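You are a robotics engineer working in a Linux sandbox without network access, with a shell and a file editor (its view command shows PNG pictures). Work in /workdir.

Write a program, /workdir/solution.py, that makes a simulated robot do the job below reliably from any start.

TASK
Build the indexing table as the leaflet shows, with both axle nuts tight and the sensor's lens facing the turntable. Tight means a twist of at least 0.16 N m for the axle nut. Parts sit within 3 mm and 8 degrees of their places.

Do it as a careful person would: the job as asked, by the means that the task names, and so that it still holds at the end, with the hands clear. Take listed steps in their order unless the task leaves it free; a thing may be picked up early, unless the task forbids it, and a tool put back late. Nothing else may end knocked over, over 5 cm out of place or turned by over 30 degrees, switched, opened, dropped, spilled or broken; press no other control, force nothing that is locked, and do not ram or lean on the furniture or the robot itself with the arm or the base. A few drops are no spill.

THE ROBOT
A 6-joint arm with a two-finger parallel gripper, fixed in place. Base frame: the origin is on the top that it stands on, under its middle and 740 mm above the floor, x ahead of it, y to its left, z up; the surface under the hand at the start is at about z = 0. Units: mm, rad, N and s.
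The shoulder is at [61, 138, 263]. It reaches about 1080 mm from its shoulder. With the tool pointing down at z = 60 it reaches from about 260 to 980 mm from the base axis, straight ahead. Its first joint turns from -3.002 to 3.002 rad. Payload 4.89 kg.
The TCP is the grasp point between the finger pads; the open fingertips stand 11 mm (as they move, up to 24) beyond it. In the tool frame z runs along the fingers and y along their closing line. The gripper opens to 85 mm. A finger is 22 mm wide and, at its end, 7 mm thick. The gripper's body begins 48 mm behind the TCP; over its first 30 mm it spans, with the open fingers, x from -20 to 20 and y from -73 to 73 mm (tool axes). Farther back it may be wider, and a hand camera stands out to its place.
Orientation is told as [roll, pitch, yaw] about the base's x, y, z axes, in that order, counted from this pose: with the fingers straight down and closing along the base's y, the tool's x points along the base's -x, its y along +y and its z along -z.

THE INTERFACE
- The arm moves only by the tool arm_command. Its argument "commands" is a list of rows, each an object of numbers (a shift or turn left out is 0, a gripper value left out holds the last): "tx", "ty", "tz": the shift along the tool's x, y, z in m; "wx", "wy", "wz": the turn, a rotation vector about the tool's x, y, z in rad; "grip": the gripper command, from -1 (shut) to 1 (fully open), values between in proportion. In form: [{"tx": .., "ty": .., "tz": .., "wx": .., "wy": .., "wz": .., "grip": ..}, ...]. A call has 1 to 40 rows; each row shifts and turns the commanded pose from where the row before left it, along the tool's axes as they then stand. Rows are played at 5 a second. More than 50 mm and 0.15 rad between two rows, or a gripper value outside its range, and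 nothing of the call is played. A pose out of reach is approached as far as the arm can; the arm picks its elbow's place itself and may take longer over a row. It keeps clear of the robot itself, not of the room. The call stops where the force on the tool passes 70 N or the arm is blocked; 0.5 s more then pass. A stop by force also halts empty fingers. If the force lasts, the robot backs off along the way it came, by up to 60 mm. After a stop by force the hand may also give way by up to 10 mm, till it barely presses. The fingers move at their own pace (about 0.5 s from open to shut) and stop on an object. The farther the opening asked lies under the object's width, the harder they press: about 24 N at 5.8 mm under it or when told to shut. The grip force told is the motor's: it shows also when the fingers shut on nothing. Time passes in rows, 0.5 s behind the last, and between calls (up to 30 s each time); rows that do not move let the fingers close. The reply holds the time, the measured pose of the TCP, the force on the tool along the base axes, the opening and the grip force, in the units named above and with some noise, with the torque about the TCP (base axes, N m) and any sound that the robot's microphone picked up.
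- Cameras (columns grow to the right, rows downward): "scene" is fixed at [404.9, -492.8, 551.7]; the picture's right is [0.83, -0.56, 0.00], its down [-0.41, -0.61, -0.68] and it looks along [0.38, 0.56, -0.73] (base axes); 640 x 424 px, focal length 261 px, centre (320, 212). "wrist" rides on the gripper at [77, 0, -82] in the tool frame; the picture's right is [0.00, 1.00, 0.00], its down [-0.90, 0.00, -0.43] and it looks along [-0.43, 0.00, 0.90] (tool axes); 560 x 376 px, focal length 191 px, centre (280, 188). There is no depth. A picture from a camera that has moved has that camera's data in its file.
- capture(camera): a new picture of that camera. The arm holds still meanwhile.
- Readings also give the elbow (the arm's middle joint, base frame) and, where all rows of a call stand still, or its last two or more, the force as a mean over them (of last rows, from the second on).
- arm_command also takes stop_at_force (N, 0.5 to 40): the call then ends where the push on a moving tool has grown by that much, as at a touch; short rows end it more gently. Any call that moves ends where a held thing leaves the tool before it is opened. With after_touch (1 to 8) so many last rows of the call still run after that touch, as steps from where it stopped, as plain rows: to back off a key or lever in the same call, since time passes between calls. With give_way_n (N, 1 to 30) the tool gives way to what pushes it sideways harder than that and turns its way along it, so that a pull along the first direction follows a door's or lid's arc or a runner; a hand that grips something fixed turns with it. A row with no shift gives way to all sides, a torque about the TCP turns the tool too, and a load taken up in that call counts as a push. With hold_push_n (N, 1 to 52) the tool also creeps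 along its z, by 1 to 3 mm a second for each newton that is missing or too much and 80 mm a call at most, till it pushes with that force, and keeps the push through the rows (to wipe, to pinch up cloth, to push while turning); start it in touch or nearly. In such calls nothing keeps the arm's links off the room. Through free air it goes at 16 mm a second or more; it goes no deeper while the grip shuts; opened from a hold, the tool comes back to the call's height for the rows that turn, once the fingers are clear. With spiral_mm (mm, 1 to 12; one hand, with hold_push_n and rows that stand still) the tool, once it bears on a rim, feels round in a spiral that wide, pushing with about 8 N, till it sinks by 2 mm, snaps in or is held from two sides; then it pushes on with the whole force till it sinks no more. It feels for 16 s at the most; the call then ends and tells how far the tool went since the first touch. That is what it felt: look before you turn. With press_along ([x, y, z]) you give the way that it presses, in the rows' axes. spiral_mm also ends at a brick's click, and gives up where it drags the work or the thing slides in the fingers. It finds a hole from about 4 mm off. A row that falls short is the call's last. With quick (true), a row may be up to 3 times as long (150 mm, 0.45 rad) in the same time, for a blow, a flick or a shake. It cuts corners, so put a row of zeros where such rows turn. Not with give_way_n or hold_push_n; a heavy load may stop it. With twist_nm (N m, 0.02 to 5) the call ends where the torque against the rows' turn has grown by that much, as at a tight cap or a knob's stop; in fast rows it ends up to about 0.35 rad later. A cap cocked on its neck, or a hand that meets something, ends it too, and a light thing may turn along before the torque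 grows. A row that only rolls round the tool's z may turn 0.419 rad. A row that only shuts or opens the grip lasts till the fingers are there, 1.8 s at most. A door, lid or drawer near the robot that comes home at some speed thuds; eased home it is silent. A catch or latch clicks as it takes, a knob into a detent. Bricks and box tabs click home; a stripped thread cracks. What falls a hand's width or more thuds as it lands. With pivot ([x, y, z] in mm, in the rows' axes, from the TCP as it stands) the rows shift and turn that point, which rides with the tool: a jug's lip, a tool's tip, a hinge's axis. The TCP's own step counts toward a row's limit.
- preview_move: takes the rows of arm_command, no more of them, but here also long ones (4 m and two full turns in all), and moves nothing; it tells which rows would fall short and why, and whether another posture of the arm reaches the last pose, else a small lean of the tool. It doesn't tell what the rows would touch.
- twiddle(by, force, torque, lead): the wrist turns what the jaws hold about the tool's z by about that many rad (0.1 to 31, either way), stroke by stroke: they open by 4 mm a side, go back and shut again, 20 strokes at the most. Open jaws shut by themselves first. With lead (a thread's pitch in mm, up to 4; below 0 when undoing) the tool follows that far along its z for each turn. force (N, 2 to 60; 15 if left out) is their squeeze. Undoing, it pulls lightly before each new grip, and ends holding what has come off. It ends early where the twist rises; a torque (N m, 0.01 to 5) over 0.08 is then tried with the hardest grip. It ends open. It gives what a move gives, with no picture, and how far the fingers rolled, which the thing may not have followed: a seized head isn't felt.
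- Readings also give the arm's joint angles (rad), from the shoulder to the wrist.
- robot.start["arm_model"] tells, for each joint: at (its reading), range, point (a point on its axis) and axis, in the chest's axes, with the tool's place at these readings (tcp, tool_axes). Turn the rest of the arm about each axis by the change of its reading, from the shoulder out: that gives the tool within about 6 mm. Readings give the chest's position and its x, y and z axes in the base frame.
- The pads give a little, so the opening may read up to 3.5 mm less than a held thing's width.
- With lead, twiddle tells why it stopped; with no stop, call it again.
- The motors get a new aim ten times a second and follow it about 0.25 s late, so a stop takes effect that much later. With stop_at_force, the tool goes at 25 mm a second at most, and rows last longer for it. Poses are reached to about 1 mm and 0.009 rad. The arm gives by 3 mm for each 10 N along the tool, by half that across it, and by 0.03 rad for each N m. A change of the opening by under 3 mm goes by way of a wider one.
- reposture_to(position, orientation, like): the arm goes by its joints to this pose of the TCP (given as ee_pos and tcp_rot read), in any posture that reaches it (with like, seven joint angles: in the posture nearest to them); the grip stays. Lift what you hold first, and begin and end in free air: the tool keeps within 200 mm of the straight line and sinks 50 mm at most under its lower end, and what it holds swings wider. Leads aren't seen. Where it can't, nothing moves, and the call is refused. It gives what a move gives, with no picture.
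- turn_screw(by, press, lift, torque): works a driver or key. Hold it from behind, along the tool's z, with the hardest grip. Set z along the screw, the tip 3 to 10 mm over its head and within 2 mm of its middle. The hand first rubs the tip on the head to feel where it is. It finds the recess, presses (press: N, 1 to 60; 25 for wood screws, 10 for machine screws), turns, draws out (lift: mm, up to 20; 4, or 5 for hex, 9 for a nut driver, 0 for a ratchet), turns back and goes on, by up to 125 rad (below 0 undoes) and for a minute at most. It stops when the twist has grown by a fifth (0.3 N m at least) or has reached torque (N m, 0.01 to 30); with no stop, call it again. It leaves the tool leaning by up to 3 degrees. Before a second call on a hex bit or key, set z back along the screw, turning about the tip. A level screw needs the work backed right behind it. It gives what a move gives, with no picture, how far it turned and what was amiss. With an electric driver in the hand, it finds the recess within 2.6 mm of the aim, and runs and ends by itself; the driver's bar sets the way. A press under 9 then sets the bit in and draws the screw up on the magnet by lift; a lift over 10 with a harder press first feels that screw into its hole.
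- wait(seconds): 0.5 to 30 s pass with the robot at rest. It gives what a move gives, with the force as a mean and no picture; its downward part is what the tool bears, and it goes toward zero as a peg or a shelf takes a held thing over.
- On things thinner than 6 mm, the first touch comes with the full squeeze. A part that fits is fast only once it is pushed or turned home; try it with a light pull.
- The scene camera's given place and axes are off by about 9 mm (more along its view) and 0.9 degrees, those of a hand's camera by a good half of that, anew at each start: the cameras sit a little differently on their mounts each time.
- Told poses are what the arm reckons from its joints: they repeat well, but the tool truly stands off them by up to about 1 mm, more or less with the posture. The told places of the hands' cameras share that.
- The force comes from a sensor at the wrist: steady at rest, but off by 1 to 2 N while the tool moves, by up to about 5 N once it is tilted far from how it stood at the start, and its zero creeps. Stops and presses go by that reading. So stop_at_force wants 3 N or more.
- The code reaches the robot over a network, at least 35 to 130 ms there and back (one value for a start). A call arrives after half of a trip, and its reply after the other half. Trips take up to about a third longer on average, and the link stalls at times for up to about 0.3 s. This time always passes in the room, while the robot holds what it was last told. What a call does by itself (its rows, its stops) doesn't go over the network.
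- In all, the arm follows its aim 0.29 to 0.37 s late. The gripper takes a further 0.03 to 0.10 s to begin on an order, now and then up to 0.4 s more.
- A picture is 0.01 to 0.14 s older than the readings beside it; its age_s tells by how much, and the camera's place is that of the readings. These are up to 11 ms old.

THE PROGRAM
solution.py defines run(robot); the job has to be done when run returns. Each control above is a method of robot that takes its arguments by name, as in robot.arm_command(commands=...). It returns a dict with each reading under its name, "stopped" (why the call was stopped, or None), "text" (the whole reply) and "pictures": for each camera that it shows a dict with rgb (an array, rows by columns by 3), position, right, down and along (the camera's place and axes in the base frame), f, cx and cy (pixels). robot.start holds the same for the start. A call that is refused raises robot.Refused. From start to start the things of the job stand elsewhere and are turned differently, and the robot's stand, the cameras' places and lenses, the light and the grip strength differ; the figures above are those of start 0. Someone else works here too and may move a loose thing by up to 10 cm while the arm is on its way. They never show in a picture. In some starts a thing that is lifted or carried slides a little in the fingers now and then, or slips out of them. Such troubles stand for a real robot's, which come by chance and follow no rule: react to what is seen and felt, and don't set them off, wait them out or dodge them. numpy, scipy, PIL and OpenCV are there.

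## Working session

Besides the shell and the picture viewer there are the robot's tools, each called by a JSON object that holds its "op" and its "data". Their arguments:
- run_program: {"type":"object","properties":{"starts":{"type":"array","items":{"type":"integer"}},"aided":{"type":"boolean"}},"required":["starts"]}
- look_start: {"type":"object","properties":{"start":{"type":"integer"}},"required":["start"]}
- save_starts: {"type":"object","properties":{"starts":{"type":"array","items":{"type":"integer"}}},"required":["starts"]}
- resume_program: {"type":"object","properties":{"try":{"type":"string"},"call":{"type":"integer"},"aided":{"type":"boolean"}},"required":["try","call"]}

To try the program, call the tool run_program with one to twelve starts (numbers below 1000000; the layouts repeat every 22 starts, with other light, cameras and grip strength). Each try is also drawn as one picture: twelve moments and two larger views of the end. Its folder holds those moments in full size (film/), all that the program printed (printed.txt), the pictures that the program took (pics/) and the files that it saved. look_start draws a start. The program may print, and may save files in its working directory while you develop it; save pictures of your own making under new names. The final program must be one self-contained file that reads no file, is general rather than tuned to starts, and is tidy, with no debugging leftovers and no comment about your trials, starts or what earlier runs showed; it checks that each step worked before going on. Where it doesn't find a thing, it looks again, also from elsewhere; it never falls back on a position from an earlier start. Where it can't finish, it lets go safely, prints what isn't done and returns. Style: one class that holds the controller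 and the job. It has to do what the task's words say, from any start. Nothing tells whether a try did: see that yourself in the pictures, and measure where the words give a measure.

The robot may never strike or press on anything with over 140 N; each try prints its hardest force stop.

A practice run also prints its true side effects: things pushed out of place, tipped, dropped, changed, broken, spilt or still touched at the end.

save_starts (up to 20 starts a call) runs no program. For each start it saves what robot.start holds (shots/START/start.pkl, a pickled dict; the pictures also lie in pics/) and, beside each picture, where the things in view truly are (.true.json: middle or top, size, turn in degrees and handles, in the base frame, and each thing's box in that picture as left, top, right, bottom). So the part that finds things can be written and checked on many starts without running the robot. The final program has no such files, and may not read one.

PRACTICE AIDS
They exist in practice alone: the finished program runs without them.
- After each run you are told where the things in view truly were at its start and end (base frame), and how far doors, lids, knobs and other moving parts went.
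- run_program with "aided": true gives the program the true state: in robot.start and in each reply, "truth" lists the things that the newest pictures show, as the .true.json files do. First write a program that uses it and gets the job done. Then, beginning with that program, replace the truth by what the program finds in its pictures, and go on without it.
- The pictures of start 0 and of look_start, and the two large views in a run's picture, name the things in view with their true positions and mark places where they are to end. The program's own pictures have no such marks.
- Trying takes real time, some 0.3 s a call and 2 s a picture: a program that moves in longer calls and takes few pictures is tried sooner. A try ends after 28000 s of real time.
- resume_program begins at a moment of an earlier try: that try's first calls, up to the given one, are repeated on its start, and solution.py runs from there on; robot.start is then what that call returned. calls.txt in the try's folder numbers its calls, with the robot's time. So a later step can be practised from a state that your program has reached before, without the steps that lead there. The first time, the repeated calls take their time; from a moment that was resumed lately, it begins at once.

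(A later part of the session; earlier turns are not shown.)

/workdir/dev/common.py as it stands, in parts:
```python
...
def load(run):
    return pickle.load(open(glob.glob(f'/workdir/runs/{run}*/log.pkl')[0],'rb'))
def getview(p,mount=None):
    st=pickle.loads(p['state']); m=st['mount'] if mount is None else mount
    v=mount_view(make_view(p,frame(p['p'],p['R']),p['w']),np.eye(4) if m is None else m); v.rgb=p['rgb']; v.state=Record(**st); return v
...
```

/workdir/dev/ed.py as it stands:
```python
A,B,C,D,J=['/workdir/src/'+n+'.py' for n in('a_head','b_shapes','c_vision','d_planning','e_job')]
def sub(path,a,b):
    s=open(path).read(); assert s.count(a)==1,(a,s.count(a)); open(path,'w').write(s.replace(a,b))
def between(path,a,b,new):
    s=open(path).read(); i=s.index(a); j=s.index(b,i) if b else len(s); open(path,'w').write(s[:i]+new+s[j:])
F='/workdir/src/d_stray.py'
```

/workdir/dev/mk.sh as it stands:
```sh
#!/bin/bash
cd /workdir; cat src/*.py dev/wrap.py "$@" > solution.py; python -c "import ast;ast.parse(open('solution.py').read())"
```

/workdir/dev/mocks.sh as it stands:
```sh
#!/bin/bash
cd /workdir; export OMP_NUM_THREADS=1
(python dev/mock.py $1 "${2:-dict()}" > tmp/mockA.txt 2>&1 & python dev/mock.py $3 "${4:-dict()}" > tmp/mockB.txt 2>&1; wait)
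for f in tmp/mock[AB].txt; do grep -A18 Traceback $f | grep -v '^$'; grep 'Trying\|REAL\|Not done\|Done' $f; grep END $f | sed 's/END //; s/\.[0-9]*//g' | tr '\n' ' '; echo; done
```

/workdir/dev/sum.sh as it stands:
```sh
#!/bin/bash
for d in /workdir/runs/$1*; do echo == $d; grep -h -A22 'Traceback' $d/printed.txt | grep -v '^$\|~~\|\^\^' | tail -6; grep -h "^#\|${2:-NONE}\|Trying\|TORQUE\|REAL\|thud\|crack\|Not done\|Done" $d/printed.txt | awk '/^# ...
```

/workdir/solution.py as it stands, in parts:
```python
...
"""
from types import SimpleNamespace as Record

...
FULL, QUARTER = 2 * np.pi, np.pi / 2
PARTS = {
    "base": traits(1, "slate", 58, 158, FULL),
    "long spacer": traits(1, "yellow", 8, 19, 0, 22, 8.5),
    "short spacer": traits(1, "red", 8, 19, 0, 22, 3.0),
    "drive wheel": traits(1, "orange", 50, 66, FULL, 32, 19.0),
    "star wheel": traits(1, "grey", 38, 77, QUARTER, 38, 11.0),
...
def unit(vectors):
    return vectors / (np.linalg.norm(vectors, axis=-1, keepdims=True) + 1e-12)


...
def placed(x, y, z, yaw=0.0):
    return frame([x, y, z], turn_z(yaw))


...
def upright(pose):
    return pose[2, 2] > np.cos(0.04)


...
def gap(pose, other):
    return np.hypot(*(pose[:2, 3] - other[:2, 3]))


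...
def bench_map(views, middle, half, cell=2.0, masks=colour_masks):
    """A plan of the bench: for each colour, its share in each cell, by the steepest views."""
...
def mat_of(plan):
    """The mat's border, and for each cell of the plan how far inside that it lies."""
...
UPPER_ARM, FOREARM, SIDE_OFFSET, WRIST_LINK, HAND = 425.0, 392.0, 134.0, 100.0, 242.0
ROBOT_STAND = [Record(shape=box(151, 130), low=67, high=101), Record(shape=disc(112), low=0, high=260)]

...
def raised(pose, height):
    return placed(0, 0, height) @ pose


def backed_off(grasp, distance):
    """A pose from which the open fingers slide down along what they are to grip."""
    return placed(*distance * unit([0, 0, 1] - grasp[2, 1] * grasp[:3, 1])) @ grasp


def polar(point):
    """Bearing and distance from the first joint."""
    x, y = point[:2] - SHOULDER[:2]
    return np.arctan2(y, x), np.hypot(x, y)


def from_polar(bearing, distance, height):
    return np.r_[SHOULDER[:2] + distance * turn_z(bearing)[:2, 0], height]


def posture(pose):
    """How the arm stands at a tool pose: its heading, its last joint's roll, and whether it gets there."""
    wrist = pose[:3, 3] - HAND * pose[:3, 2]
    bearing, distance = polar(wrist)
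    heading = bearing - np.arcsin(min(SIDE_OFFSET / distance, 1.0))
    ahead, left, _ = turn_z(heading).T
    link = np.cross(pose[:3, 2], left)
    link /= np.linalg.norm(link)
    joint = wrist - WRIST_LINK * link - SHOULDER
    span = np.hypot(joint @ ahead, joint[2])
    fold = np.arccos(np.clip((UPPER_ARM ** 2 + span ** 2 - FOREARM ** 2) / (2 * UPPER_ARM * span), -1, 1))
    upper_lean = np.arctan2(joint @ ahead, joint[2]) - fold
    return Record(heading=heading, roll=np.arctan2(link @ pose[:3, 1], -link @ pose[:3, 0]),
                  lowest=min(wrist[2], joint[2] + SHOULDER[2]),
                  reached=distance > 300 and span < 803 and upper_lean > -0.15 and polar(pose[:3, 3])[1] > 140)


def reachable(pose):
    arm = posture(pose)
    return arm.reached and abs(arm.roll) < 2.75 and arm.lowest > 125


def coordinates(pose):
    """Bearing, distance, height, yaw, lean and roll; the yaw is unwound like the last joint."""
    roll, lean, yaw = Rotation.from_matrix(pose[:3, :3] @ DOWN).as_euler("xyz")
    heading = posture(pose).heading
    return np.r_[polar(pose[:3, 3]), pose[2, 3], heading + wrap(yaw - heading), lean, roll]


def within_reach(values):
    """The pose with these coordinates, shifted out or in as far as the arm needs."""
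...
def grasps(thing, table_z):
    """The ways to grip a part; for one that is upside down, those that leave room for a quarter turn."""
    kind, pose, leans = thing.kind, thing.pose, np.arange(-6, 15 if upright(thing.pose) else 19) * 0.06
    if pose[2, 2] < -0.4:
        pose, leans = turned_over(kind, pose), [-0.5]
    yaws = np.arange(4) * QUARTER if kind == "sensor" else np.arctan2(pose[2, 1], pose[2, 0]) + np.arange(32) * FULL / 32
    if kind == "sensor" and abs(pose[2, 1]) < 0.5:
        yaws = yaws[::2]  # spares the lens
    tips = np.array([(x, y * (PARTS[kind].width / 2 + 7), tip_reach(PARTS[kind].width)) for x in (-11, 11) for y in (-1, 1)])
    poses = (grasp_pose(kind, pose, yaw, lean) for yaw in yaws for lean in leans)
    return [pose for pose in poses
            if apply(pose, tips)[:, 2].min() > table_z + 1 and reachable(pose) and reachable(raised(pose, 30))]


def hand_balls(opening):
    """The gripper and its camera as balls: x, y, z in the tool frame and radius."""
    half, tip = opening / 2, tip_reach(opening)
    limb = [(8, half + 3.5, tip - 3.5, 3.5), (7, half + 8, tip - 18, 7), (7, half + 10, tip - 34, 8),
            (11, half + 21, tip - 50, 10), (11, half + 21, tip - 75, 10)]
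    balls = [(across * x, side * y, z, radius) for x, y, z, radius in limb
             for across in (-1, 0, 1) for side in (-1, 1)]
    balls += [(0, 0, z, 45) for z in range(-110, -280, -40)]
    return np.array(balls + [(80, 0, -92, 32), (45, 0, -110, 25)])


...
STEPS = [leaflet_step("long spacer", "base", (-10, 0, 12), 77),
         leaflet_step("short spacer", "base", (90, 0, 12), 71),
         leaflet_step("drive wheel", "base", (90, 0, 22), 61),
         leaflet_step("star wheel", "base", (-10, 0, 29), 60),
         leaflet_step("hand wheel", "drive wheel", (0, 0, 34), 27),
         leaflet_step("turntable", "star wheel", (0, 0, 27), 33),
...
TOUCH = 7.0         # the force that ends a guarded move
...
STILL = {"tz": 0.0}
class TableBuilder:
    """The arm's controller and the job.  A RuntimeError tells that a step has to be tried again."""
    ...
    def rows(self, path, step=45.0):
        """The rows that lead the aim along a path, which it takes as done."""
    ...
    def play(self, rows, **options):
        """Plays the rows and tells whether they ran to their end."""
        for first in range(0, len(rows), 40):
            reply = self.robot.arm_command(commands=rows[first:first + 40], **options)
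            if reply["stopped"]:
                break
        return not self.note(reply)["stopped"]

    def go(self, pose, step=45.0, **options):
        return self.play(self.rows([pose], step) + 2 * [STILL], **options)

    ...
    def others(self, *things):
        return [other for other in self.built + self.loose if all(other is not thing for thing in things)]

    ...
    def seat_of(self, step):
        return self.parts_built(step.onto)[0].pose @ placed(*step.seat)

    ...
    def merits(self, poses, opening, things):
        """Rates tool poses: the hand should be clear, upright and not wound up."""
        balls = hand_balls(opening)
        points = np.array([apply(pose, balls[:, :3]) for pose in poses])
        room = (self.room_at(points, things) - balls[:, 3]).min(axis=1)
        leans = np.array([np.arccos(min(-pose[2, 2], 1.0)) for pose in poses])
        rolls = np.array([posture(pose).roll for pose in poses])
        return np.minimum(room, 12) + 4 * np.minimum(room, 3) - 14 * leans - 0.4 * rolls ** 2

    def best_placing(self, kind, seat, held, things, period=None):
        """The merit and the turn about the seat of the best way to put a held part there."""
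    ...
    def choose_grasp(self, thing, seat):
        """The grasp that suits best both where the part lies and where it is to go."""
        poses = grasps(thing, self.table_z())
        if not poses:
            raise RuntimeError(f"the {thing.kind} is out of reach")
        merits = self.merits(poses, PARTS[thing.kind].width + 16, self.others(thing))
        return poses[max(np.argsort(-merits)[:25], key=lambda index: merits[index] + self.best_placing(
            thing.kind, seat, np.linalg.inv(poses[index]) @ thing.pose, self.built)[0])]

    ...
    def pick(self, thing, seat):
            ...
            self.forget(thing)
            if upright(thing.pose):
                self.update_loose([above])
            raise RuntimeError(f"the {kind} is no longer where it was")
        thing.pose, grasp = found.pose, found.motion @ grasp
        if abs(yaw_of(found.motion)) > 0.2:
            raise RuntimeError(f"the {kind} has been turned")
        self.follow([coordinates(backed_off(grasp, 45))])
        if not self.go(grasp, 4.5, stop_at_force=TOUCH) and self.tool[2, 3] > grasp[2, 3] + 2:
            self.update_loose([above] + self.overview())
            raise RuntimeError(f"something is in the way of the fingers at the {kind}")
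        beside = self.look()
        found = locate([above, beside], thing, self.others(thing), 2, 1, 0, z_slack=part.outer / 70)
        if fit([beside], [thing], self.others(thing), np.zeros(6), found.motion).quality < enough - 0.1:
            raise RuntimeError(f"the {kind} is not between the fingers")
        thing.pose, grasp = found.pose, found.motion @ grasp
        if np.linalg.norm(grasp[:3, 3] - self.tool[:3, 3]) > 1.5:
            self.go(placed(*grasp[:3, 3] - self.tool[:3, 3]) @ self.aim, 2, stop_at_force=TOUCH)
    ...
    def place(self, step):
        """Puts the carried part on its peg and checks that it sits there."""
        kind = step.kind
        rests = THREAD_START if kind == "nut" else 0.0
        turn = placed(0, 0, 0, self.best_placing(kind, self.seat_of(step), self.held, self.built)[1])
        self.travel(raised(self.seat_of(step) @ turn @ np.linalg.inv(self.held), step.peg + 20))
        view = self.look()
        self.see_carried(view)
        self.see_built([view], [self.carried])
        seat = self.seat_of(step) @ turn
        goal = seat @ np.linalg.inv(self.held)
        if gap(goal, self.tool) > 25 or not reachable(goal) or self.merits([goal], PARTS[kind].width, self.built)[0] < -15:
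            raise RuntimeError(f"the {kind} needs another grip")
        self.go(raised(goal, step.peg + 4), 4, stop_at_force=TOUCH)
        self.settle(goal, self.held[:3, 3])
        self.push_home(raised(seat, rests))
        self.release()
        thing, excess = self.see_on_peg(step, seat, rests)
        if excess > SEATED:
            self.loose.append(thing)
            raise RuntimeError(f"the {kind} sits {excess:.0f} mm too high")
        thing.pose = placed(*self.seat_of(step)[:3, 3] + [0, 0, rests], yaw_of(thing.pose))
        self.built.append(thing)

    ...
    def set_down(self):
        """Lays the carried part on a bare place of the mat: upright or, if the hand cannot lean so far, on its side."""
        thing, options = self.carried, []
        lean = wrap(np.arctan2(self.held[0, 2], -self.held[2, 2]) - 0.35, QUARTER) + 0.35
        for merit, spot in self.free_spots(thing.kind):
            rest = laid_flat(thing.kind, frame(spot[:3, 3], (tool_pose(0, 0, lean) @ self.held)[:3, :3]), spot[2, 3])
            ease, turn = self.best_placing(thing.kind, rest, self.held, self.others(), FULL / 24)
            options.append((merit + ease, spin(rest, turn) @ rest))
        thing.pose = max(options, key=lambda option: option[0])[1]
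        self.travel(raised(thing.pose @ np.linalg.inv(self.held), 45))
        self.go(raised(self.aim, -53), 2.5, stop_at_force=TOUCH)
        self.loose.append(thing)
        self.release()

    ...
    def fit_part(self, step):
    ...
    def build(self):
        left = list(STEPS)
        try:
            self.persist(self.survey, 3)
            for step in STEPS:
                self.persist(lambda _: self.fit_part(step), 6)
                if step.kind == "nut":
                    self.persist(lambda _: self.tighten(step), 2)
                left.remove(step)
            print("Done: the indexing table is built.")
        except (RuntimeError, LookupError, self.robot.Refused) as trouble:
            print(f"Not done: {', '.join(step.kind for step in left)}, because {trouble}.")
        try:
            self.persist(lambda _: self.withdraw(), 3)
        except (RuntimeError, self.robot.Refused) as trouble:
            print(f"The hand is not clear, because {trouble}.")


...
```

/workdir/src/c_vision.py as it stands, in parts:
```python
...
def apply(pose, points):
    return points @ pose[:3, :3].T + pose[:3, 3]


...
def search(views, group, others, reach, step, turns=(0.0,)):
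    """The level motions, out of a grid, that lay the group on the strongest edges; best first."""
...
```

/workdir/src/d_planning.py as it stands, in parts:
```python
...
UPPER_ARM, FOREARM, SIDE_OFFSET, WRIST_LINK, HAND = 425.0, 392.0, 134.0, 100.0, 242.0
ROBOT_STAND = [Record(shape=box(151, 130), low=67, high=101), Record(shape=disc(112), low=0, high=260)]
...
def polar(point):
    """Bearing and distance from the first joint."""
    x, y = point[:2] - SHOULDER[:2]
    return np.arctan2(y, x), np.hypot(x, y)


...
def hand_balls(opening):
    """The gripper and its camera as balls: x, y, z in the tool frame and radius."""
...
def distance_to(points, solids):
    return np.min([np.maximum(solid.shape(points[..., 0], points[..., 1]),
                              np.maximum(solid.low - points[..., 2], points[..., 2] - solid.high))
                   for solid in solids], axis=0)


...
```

{"op": "run_program", "data": {"starts": [21,16], "aided": true}}

```text
start 21: the program ran to its end; ended at 19 s after 126 calls; force stops 0; side effects: none; picture: runs/019_start21/film.png
truly, at the start (base frame, mm): indexer base middle [488.0, 65.0, 45.0], turned 1.0 degrees; short spacer middle [636.0, -55.0, 5.0], turned -90.0 degrees; long spacer middle [662.0, 119.0, 9.0], turned 6.0 degrees; drive wheel middle [867.0, 220.0, 24.0], turned -162.0 degrees; star wheel middle [225.0, -45.0, 23.0], turned 24.0 degrees; turntable middle [212.0, 164.0, 10.0], turned 28.0 degrees; hand wheel middle [805.0, 39.0, 7.0], turned 65.0 degrees; workpiece nest middle [347.0, -105.0, 8.0], turned 176.0 degrees; workpiece nest middle [451.0, -78.0, 8.0], turned -161.0 degrees; workpiece nest middle [852.0, -64.0, 8.0], turned 48.0 degrees; workpiece nest middle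 [729.0, -19.0, 8.0], turned 174.0 degrees; optical sensor middle [674.0, 72.0, 14.0], turned -96.0 degrees; axle nut middle [637.0, -122.0, 7.0], turned 46.0 degrees; axle nut middle [629.0, 227.0, 7.0], turned 39.0 degrees; leaflet middle [456.0, 399.0, 133.0], turned 1.0 degrees
truly, at the end (base frame, mm): indexer base middle [488.0, 65.0, 45.0], turned 1.0 degrees; short spacer middle [636.0, -55.0, 5.0], turned -90.0 degrees; long spacer middle [662.0, 119.0, 9.0], turned 6.0 degrees; drive wheel middle [867.0, 220.0, 24.0], turned -162.0 degrees; star wheel middle [225.0, -45.0, 23.0], turned 24.0 degrees; turntable middle [212.0, 164.0, 10.0], turned 28.0 degrees; hand wheel middle [805.0, 39.0, 7.0], turned 65.0 degrees; workpiece nest middle [347.0, -105.0, 8.0], turned 176.0 degrees; workpiece nest middle [451.0, -78.0, 8.0], turned -161.0 degrees; workpiece nest middle [852.0, -64.0, 8.0], turned 48.0 degrees; workpiece nest middle [729.0, -19.0, 8.0], turned 174.0 degrees; optical sensor middle [674.0, 72.0, 14.0], turned -96.0 degrees; axle nut middle [637.0, -122.0, 7.0], turned 46.0 degrees; axle nut middle [629.0, 227.0, 7.0], turned 39.0 degrees; leaflet middle [456.0, 399.0, 133.0], turned 1.0 degrees

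start 16: the program ran to its end; ended at 24 s after 126 calls; force stops 0; side effects: none; picture: runs/019_start16/film.png
truly, at the start (base frame, mm): indexer base middle [200.0, 509.0, 45.0], turned 90.0 degrees; short spacer middle [136.0, 887.0, 5.0], turned -59.0 degrees; long spacer middle [300.0, 730.0, 9.0], turned 151.0 degrees; drive wheel middle [131.0, 751.0, 24.0], turned -119.0 degrees; star wheel middle [341.0, 253.0, 23.0], turned 91.0 degrees; turntable middle [123.0, 205.0, 10.0], turned 96.0 degrees; hand wheel middle [315.0, 898.0, 7.0], turned 103.0 degrees; workpiece nest middle [332.0, 380.0, 8.0], turned 162.0 degrees; workpiece nest middle [333.0, 575.0, 8.0], turned -39.0 degrees; workpiece nest middle [75.0, 536.0, 8.0], turned -65.0 degrees; workpiece nest middle [412.0, 543.0, 8.0], turned 102.0 degrees; optical sensor middle [208.0, 325.0, 14.0], turned -112.0 degrees; axle nut middle [400.0, 842.0, 7.0], turned 160.0 degrees; axle nut middle [383.0, 787.0, 7.0], turned 2.0 degrees
truly, at the end (base frame, mm): indexer base middle [200.0, 509.0, 45.0], turned 90.0 degrees; short spacer middle [136.0, 887.0, 5.0], turned -59.0 degrees; long spacer middle [300.0, 730.0, 9.0], turned 151.0 degrees; drive wheel middle [131.0, 751.0, 24.0], turned -119.0 degrees; star wheel middle [341.0, 253.0, 23.0], turned 91.0 degrees; turntable middle [123.0, 205.0, 10.0], turned 96.0 degrees; hand wheel middle [315.0, 898.0, 7.0], turned 103.0 degrees; workpiece nest middle [332.0, 380.0, 8.0], turned 162.0 degrees; workpiece nest middle [333.0, 575.0, 8.0], turned -39.0 degrees; workpiece nest middle [75.0, 536.0, 8.0], turned -65.0 degrees; workpiece nest middle [412.0, 543.0, 8.0], turned 102.0 degrees; optical sensor middle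 [208.0, 325.0, 14.0], turned -112.0 degrees; axle nut middle [400.0, 842.0, 7.0], turned 160.0 degrees; axle nut middle [383.0, 787.0, 7.0], turned 2.0 degrees
```

```bash
cd /workdir && dev/sum.sh 019; cat > tmp/t5.py <<'E'
exec(open('/workdir/dev/common.py').read())
import re
O=pickle.load(open('runs/019_start21/reach.pkl','rb')); print(O[9][3][:900])
E
python tmp/t5.py
```

```text
== /workdir/runs/019_start16
#6 REAL 44.170087575912476 calls 6
== /workdir/runs/019_start21
#6 REAL 42.22552728652954 calls 6
would fall short: row 27, 28, 29, 30, 31 (row 27: the arm would meet the robot's body; short by 10.0 mm and 0.0 rad; no clear posture reaches the last pose from here; it does with the tool turned by [0.07, 0.401, 0.332] rad about the base axes)
```

```bash
cd /workdir && cat > tmp/t5.py <<'E'
exec(open('/workdir/dev/common.py').read())
import re
for run in ('21','16'):
  O=pickle.load(open(f'runs/019_start{run}/reach.pkl','rb')); line=''
  for b,lean,z,t,path in O:
    if (run=='21')!=(b<.5) and b!=.4: continue
    m=re.search(r'short: row ([\d, ]+) \(row \d+: (.*?);',t); rows=[int(x) for x in m[1].split(',')] if m else [len(path)+1]
    n=len(path)+1
    while n-1 in rows: n-=1
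    P=path[max(n-2,0)]; B=hand_balls(85); room=(distance_to(apply(P,B[:,:3]),ROBOT_STAND)-B[:,3]); mine=[polar(p[:3,3])[1] for p in path[1:] if polar(p[:3,3]-HAND*p[:3,2])[1]>300]
    line+=f" | z{z} d{polar(P[:3,3])[1]:.0f} ({P[0,3]:.0f},{P[1,3]:.0f}) rm{room.min():.0f}#{room.argmin()} w{min(mine):.0f} {m[2][-4:] if m else ''}"
    if z==125: print(run,b,lean,line); line=''
E
python tmp/t5.py
```

```text
21 -0.6 0.5  | z28 d162 (194,-91) rm9#22 w186 body | z70 d162 (194,-91) rm5#4 w186 body | z125 d130 (167,-73) rm11#0 w186 body
21 -0.6 0.7  | z28 d146 (180,-82) rm5#22 w146 body | z70 d162 (194,-91) rm5#4 w146 body | z125 d114 (154,-64) rm10#0 w146 body
21 -0.6 0.9  | z28 d130 (167,-73) rm-0#22 w114 body | z70 d162 (194,-91) rm5#4 w114 body | z125 d114 (154,-64) rm10#0 w114 body
21 -0.6 1.1  | z28 d106 (147,-60) rm1#22 w90 body | z70 d162 (194,-91) rm5#4 w90 body | z125 d106 (147,-60) rm10#0 w90 body
21 -0.6 1.25  | z28 d82 (128,-46) rm-2#28 w74 body | z70 d162 (194,-91) rm6#4 w74 body | z125 d106 (147,-60) rm11#0 w74 body
21 -0.28 0.5  | z28 d162 (216,-45) rm14#35 w186 body | z70 d154 (208,-43) rm31#4 w186 body | z125 d130 (185,-36) rm15#2 w186 body
21 -0.28 0.7  | z28 d114 (170,-32) rm8#22 w146 body | z70 d130 (185,-36) rm8#4 w146 body | z125 d106 (162,-29) rm10#0 w146 body
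21 -0.28 0.9  | z28 d90 (146,-25) rm-4#22 w114 body | z70 d130 (185,-36) rm8#4 w114 body | z125 d106 (162,-29) rm10#0 w114 body
21 -0.28 1.1  | z28 d66 (123,-18) rm-4#28 w90  | z70 d122 (177,-34) rm1#4 w90 body | z125 d106 (162,-29) rm10#0 w90 body
21 -0.28 1.25  | z28 d66 (123,-18) rm0#35 w74  | z70 d122 (177,-34) rm1#4 w74 body | z125 d106 (162,-29) rm11#0 w74 body
21 0 0.5  | z28 d162 (222,0) rm14#35 w186 body | z70 d154 (214,0) rm44#35 w186 body | z125 d130 (190,0) rm20#35 w186 body
21 0 0.7  | z28 d114 (174,0) rm17#35 w146 body | z70 d106 (166,0) rm1#4 w146 body | z125 d106 (166,0) rm13#0 w146 body
21 0 0.9  | z28 d90 (150,0) rm11#16 w114 body | z70 d106 (166,0) rm1#4 w114 body | z125 d106 (166,0) rm11#0 w114 body
21 0 1.1  | z28 d66 (126,0) rm1#22 w90  | z70 d106 (166,0) rm2#4 w90 body | z125 d98 (158,0) rm10#0 w90 body
21 0 1.25  | z28 d66 (126,0) rm5#35 w74  | z70 d106 (166,0) rm3#4 w74 body | z125 d106 (166,0) rm11#0 w74 body
21 0.4 0.5  | z28 d162 (209,63) rm14#35 w186 body | z70 d154 (202,60) rm20#5 w186 body | z125 d130 (180,51) rm11#1 w186 body
21 0.4 0.7  | z28 d114 (165,44) rm-5#23 w146 body | z70 d138 (187,54) rm5#5 w146 body | z125 d106 (158,41) rm10#1 w146 body
21 0.4 0.9  | z28 d98 (150,38) rm-4#23 w114 body | z70 d138 (187,54) rm5#5 w114 body | z125 d114 (165,44) rm10#1 w114 body
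21 0.4 1.1  | z28 d74 (128,29) rm-9#29 w90 body | z70 d138 (187,54) rm6#5 w90 body | z125 d106 (158,41) rm10#1 w90 body
21 0.4 1.25  | z28 d74 (128,29) rm-2#29 w74 body | z70 d138 (187,54) rm6#5 w74 body | z125 d106 (158,41) rm11#1 w74 body
16 0.4 0.5  | z28 d162 (209,63) rm14#35 w186 body | z70 d154 (202,60) rm20#5 w186 body | z125 d130 (180,51) rm11#1 w186 body
16 0.4 0.7  | z28 d114 (165,44) rm-5#23 w146 body | z70 d138 (187,54) rm5#5 w146 body | z125 d114 (165,44) rm10#1 w146 body
16 0.4 0.9  | z28 d106 (158,41) rm-4#23 w114 body | z70 d138 (187,54) rm5#5 w114 body | z125 d114 (165,44) rm10#1 w114 body
16 0.4 1.1  | z28 d74 (128,29) rm-9#29 w90 body | z70 d138 (187,54) rm6#5 w90 body | z125 d106 (158,41) rm10#1 w90 body
16 0.4 1.25  | z28 d74 (128,29) rm-2#29 w74 body | z70 d138 (187,54) rm6#5 w74 body | z125 d114 (165,44) rm11#1 w74 body
16 0.9 0.5  | z28 d162 (161,127) rm-3#30 w186 body | z70 d154 (156,121) rm8#5 w186 body | z125 d130 (141,102) rm5#35 w186 body
16 0.9 0.7  | z28 d138 (146,108) rm-6#30 w146 body | z70 d154 (156,121) rm8#5 w146 body | z125 d106 (126,83) rm5#35 w146 body
16 0.9 0.9  | z28 d130 (141,102) rm-2#30 w114 body | z70 d154 (156,121) rm8#5 w114 body | z125 d106 (126,83) rm10#0 w114 body
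16 0.9 1.1  | z28 d106 (126,83) rm-9#30 w90 body | z70 d146 (151,114) rm2#5 w90 body | z125 d98 (121,77) rm10#5 w90 body
16 0.9 1.25  | z28 d98 (121,77) rm-10#30 w74 body | z70 d146 (151,114) rm2#5 w74 body | z125 d98 (121,77) rm11#1 w74 body
16 1.3 0.5  | z28 d162 (103,156) rm8#22 w186 body | z70 d162 (103,156) rm0#4 w186 body | z125 d146 (99,141) rm4#35 w186 body
16 1.3 0.7  | z28 d138 (97,133) rm2#22 w146 body | z70 d170 (105,164) rm8#4 w146 body | z125 d114 (90,110) rm-3#35 w146 body
16 1.3 0.9  | z28 d122 (93,118) rm-1#22 w114 body | z70 d170 (105,164) rm8#4 w114 body | z125 d114 (90,110) rm5#5 w114 body
16 1.3 1.1  | z28 d114 (90,110) rm1#22 w90 body | z70 d162 (103,156) rm1#4 w90 body | z125 d106 (88,102) rm-2#5 w90 body
16 1.3 1.25  | z28 d114 (90,110) rm6#22 w74 body | z70 d162 (103,156) rm2#4 w74 body | z125 d114 (90,110) rm6#5 w74 body
16 1.57 0.5  | z28 d162 (60,162) rm5#35 w186 body | z70 d154 (60,154) rm-3#35 w186 body | z125 d154 (60,154) rm-3#35 w186 body
16 1.57 0.7  | z28 d130 (60,130) rm-3#35 w146 body | z70 d146 (60,146) rm2#4 w146 body | z125 d114 (60,114) rm-17#35 w146 body
16 1.57 0.9  | z28 d130 (60,130) rm5#5 w114 body | z70 d154 (60,154) rm10#4 w114 body | z125 d114 (60,114) rm-11#5 w114 body
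16 1.57 1.1  | z28 d130 (60,130) rm6#5 w90 body | z70 d146 (60,146) rm3#4 w90 body | z125 d106 (60,106) rm-18#5 w90 body
16 1.57 1.25  | z28 d130 (60,130) rm6#5 w74 body | z70 d146 (60,146) rm4#4 w74 body | z125 d114 (60,114) rm-9#5 w74 body
16 1.9 0.5  | z28 d162 (8,153) rm-14#35 w186 body | z70 d170 (5,161) rm-7#35 w186 body | z125 d138 (15,131) rm-35#35 w186 body
16 1.9 0.7  | z28 d146 (13,138) rm-7#35 w146 body | z70 d170 (5,161) rm3#5 w146 body | z125 d106 (26,100) rm-42#35 w146 body
16 1.9 0.9  | z28 d154 (10,146) rm8#23 w114 body | z70 d170 (5,161) rm3#5 w114 body | z125 d106 (26,100) rm-38#5 w114 body
16 1.9 1.1  | z28 d146 (13,138) rm2#5 w90 body | z70 d170 (5,161) rm3#5 w90 body | z125 d106 (26,100) rm-38#5 w90 body
16 1.9 1.25  | z28 d154 (10,146) rm11#5 w74 body | z70 d170 (5,161) rm4#5 w74 body | z125 d106 (26,100) rm-37#5 w74 body
```

```bash
cd /workdir && grep -h 'follow<travel<place' runs/01[2346]*/printed.txt | sed 's/.* r\[//' | awk -F, '{printf "%.1f\n",$2}' | sort -n | uniq -c | tr '\n' ' '; python - <<'E'
exec(open('dev/ed.py').read())
between(D,'def backed_off','def polar','''def lean_of(pose):
    return np.arccos(min(-pose[2, 2], 1.0))


def backed_off(grasp, distance):
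    """A pose from which the open fingers slide down along what they are to grip; aslant if they lean far."""
    way = [0, 0, 1] - grasp[2, 1] * grasp[:3, 1] - (lean_of(grasp) > HANDY_LEAN) * grasp[:3, 2]
    return placed(*distance * unit(way)) @ grasp


''')
sub(D,'''ROBOT_STAND = [''','''HANDY_LEAN = 0.75
ROBOT_STAND = [''')
sub(D,'''    return Record(heading=heading,''','''    balls = hand_balls(55)
    room = (distance_to(apply(pose, balls[:, :3]), ROBOT_STAND) - balls[:, 3]).min()
    return Record(heading=heading,''')
sub(D,'polar(pose[:3, 3])[1] > 140','room > 6')
sub(D,'def hand_balls','@lru_cache\ndef hand_balls')
sub(A,'from types','from functools import lru_cache\nfrom types')
sub(D,'np.arange(-6, 15 if upright(thing.pose) else 19) * 0.06','np.arange(-6, 20) * 0.06')
sub(D,'reachable(raised(pose, 30))]','reachable(backed_off(pose, 12))]')
sub(D,'arm.lowest > 125','arm.lowest > 115')
sub(J,'''        leans = np.array([np.arccos(min(-pose[2, 2], 1.0)) for pose in poses])
        rolls = np.array([posture(pose).roll for pose in poses])
''','''        leans, rolls = np.transpose([(lean_of(pose), posture(pose).roll) for pose in poses])
''')
sub(D,'''    if kind == "sensor" and abs(pose[2, 1]) < 0.5:
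        yaws = yaws[::2]  # spares the lens
''','')
sub(J,'''        merits = self.merits(poses, PARTS[thing.kind].width + 16, self.others(thing))
''','''        near = [other for other in self.others(thing) if gap(other.pose, thing.pose) < 300]
        merits = np.min([self.merits([backed_off(pose, back) for pose in poses], PARTS[thing.kind].width + 16, near)
                         for back in (0, 18)], axis=0)
        if thing.kind == "sensor":  # the fingers keep off the lens where they can
            merits -= [25 * abs(pose[:3, 1] @ thing.pose[:3, 0]) for pose in poses]
''')
sub(J,'''        if not self.go(grasp, 4.5, stop_at_force=TOUCH) and self.tool[2, 3] > grasp[2, 3] + 2:
''','''        way_in = [within_reach(coordinates(backed_off(grasp, back))) for back in (36, 27, 18, 9)]
        self.play(self.rows(way_in + [grasp], 4.6) + 2 * [STILL], stop_at_force=TOUCH)
        if np.linalg.norm(grasp[:3, 3] - self.tool[:3, 3]) > 3.5:
''')
sub(J,'''        turn = placed(0, 0, 0, self.best_placing(kind, self.seat_of(step), self.held, self.built)[1])
''','''        ease, turn = self.best_placing(kind, self.seat_of(step), self.held, self.built)
        if ease < -40 or lean_of(self.tool) > HANDY_LEAN:
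            raise RuntimeError(f"the {kind} needs another grip")
        turn = placed(0, 0, 0, turn)
''')
sub(J,'self.fit_part(step), 6)','self.fit_part(step), 10)')
sub(J,'- 0.35, QUARTER) + 0.35','- 0.39, QUARTER) + 0.39')
E
cat > dev/resume.py <<'E'
# python dev/resume.py RUN CALL > tmp/x_res.py : DEVMAIN that goes on from the state at that call
import sys; exec(open('/workdir/dev/common.py').read())
import zlib,base64
L=load(sys.argv[1]); p=[p for p in L if p['call']<=int(sys.argv[2])][-1]; st=pickle.loads(p['state'])
mat=mat_of(bench_map([getview(q,st['mount']) for q in L[:10]],from_polar(st['bearing'],520,0),600)); mat.plan.shares=mat.plan.seen=None; mat.room=np.clip(mat.room,-300,300).round(); st['mat']=mat
if len(sys.argv)>3: st['carried']=None
print(f'''
def DEVMAIN(job):
    import zlib,base64
    job.__dict__.update(pickle.loads(zlib.decompress(base64.b64decode({base64.b64encode(zlib.compress(pickle.dumps(st)))}))))
    job.survey=lambda a:None; done=STEPS[:len(job.built)-1]; fp,ti=job.fit_part,job.tighten
    job.fit_part=lambda s: s in done or fp(s); job.tighten=lambda s: s in done or ti(s)
    job.build()
TableBuilder.bench_bearing=lambda s:0
''')
E
python dev/resume.py 018_start21 103 > tmp/x_res.py && dev/mk.sh tmp/x_res.py; ls -la solution.py; dev/mocks.sh 21 "{5:drop(lambda s: placed(135,-60,0,.3))}" 16 "{6:drop(lambda s: placed(100,150,0,.3)), 8:drop(lambda s: frame([300,600,14],np.diag([1,-1,-1.])))}"
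```

```text
     13 -0.2      12 -0.1      68 -0.0     132 0.0       8 0.1       5 0.2       4 0.3      14 0.4       8 0.5       2 0.6       1 0.7       3 0.8 -rw-r--r-- 1 agent agent 142315 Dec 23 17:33 solution.py
Trying again: the star wheel has slipped out of the fingers.
Trying again: the star wheel needs another grip.
Done: the indexing table is built.
REAL 61.67256426811218 calls 330
base [0 0 0 y-0 t0] short spacer [91 -0 12 y-90 t0] long spacer [-9 0 12 y51 t0] drive wheel [90 0 22 y-0 t0] star wheel [-10 0 29 y90 t0] turntable [-10 0 56 y0 t0] hand wheel [90 0 56 y89 t0] nest [-10 50 62 y146 t0] nest [40 -0 62 y-115 t0] nest [-60 0 62 y48 t0] nest [-9 -50 62 y99 t0] sensor [-111 -0 62 y-0 t0] nut [90 -0 71 y52 t0] nut [-9 -0 77 y-44 t0] 
Trying again: the turntable has slipped out of the fingers.
Trying again: the nut has slipped out of the fingers.
Done: the indexing table is built.
REAL 80.63665843009949 calls 373
base [0 0 0 y0 t0] short spacer [91 0 12 y-164 t0] long spacer [-9 0 12 y61 t0] drive wheel [90 0 22 y0 t0] star wheel [-10 0 29 y0 t0] turntable [-10 1 56 y-89 t0] hand wheel [90 0 56 y0 t0] nest [-9 -49 62 y27 t0] nest [-9 50 62 y-158 t0] nest [40 0 62 y130 t0] nest [-60 0 62 y42 t0] sensor [-112 0 62 y-0 t0] nut [90 0 71 y76 t0] nut [-9 0 77 y-54 t0] 
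```

```bash
cd /workdir && ls && wc -l src/*.py && cat dev/mk.sh && cat tmp/x_res.py | cut -c1-200 | head -40
```

```text
dev
pics
runs
shots
solution.py
src
start0
tmp
   14 src/a_head.py
  115 src/b_shapes.py
  458 src/c_vision.py
  135 src/d_planning.py
   98 src/d_stray.py
  590 src/e_job.py
 1410 total
#!/bin/bash
cd /workdir; cat src/*.py dev/wrap.py "$@" > solution.py; python -c "import ast;ast.parse(open('solution.py').read())"

def DEVMAIN(job):
    import zlib,base64
    job.__dict__.update(pickle.loads(zlib.decompress(base64.b64decode(b'eJzsvQ+8XFV5732E8E9Qg4L/wBIRKihqRBQshMyZExXKvwBREUESSDRoCEeSKFaUkb8RI0WMNC+1gLzWpl5Lc6mXS5GQkxmlyLUUqS9NKeqpUsrlVUrV13IV4d2Ls345
    job.survey=lambda a:None; done=STEPS[:len(job.built)-1]; fp,ti=job.fit_part,job.tighten
    job.fit_part=lambda s: s in done or fp(s); job.tighten=lambda s: s in done or ti(s)
    job.build()
TableBuilder.bench_bearing=lambda s:0
```

{"op": "resume_program", "data": {"try": "018_start21", "call": 103, "aided": true}}

```text
start 21: the program ran to its end; ended at 869 s after 248 calls; force stops 1, the hardest at 70 N; side effects: none; picture: runs/020_start21/film.png
truly, at the start (base frame, mm): indexer base middle [488.0, 65.0, 45.0], turned 1.0 degrees; short spacer middle [636.0, -55.0, 5.0], turned -90.0 degrees; long spacer middle [662.0, 119.0, 9.0], turned 6.0 degrees; drive wheel middle [867.0, 220.0, 24.0], turned -162.0 degrees; star wheel middle [225.0, -45.0, 23.0], turned 24.0 degrees; turntable middle [212.0, 164.0, 10.0], turned 28.0 degrees; hand wheel middle [805.0, 39.0, 7.0], turned 65.0 degrees; workpiece nest middle [347.0, -105.0, 8.0], turned 176.0 degrees; workpiece nest middle [451.0, -78.0, 8.0], turned -161.0 degrees; workpiece nest middle [852.0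, -64.0, 8.0], turned 48.0 degrees; workpiece nest middle [729.0, -19.0, 8.0], turned 174.0 degrees; optical sensor middle [674.0, 72.0, 14.0], turned -96.0 degrees; axle nut middle [637.0, -122.0, 7.0], turned 46.0 degrees; axle nut middle [629.0, 227.0, 7.0], turned 39.0 degrees; leaflet middle [456.0, 399.0, 133.0], turned 1.0 degrees
truly, at the end (base frame, mm): indexer base middle [488.0, 65.0, 45.0], turned 1.0 degrees; drive wheel middle [590.0, 66.0, 46.0], turned 2.0 degrees; star wheel middle [478.0, 65.0, 52.0], turned 1.0 degrees; turntable middle [479.0, 65.0, 66.0], turned 1.0 degrees; hand wheel middle [578.0, 65.0, 63.0], turned 92.0 degrees; workpiece nest middle [478.0, 115.0, 70.0], turned 177.0 degrees; workpiece nest middle [529.0, 66.0, 70.0], turned -115.0 degrees; workpiece nest middle [429.0, 65.0, 70.0], turned 49.0 degrees; workpiece nest middle [480.0, 15.0, 70.0], turned 100.0 degrees; optical sensor middle [378.0, 64.0, 76.0], turned 2.0 degrees; axle nut middle [578.0, 66.0, 78.0], turned 112.0 degrees; axle nut middle [478.0, 65.0, 84.0], turned 28.0 degrees
```

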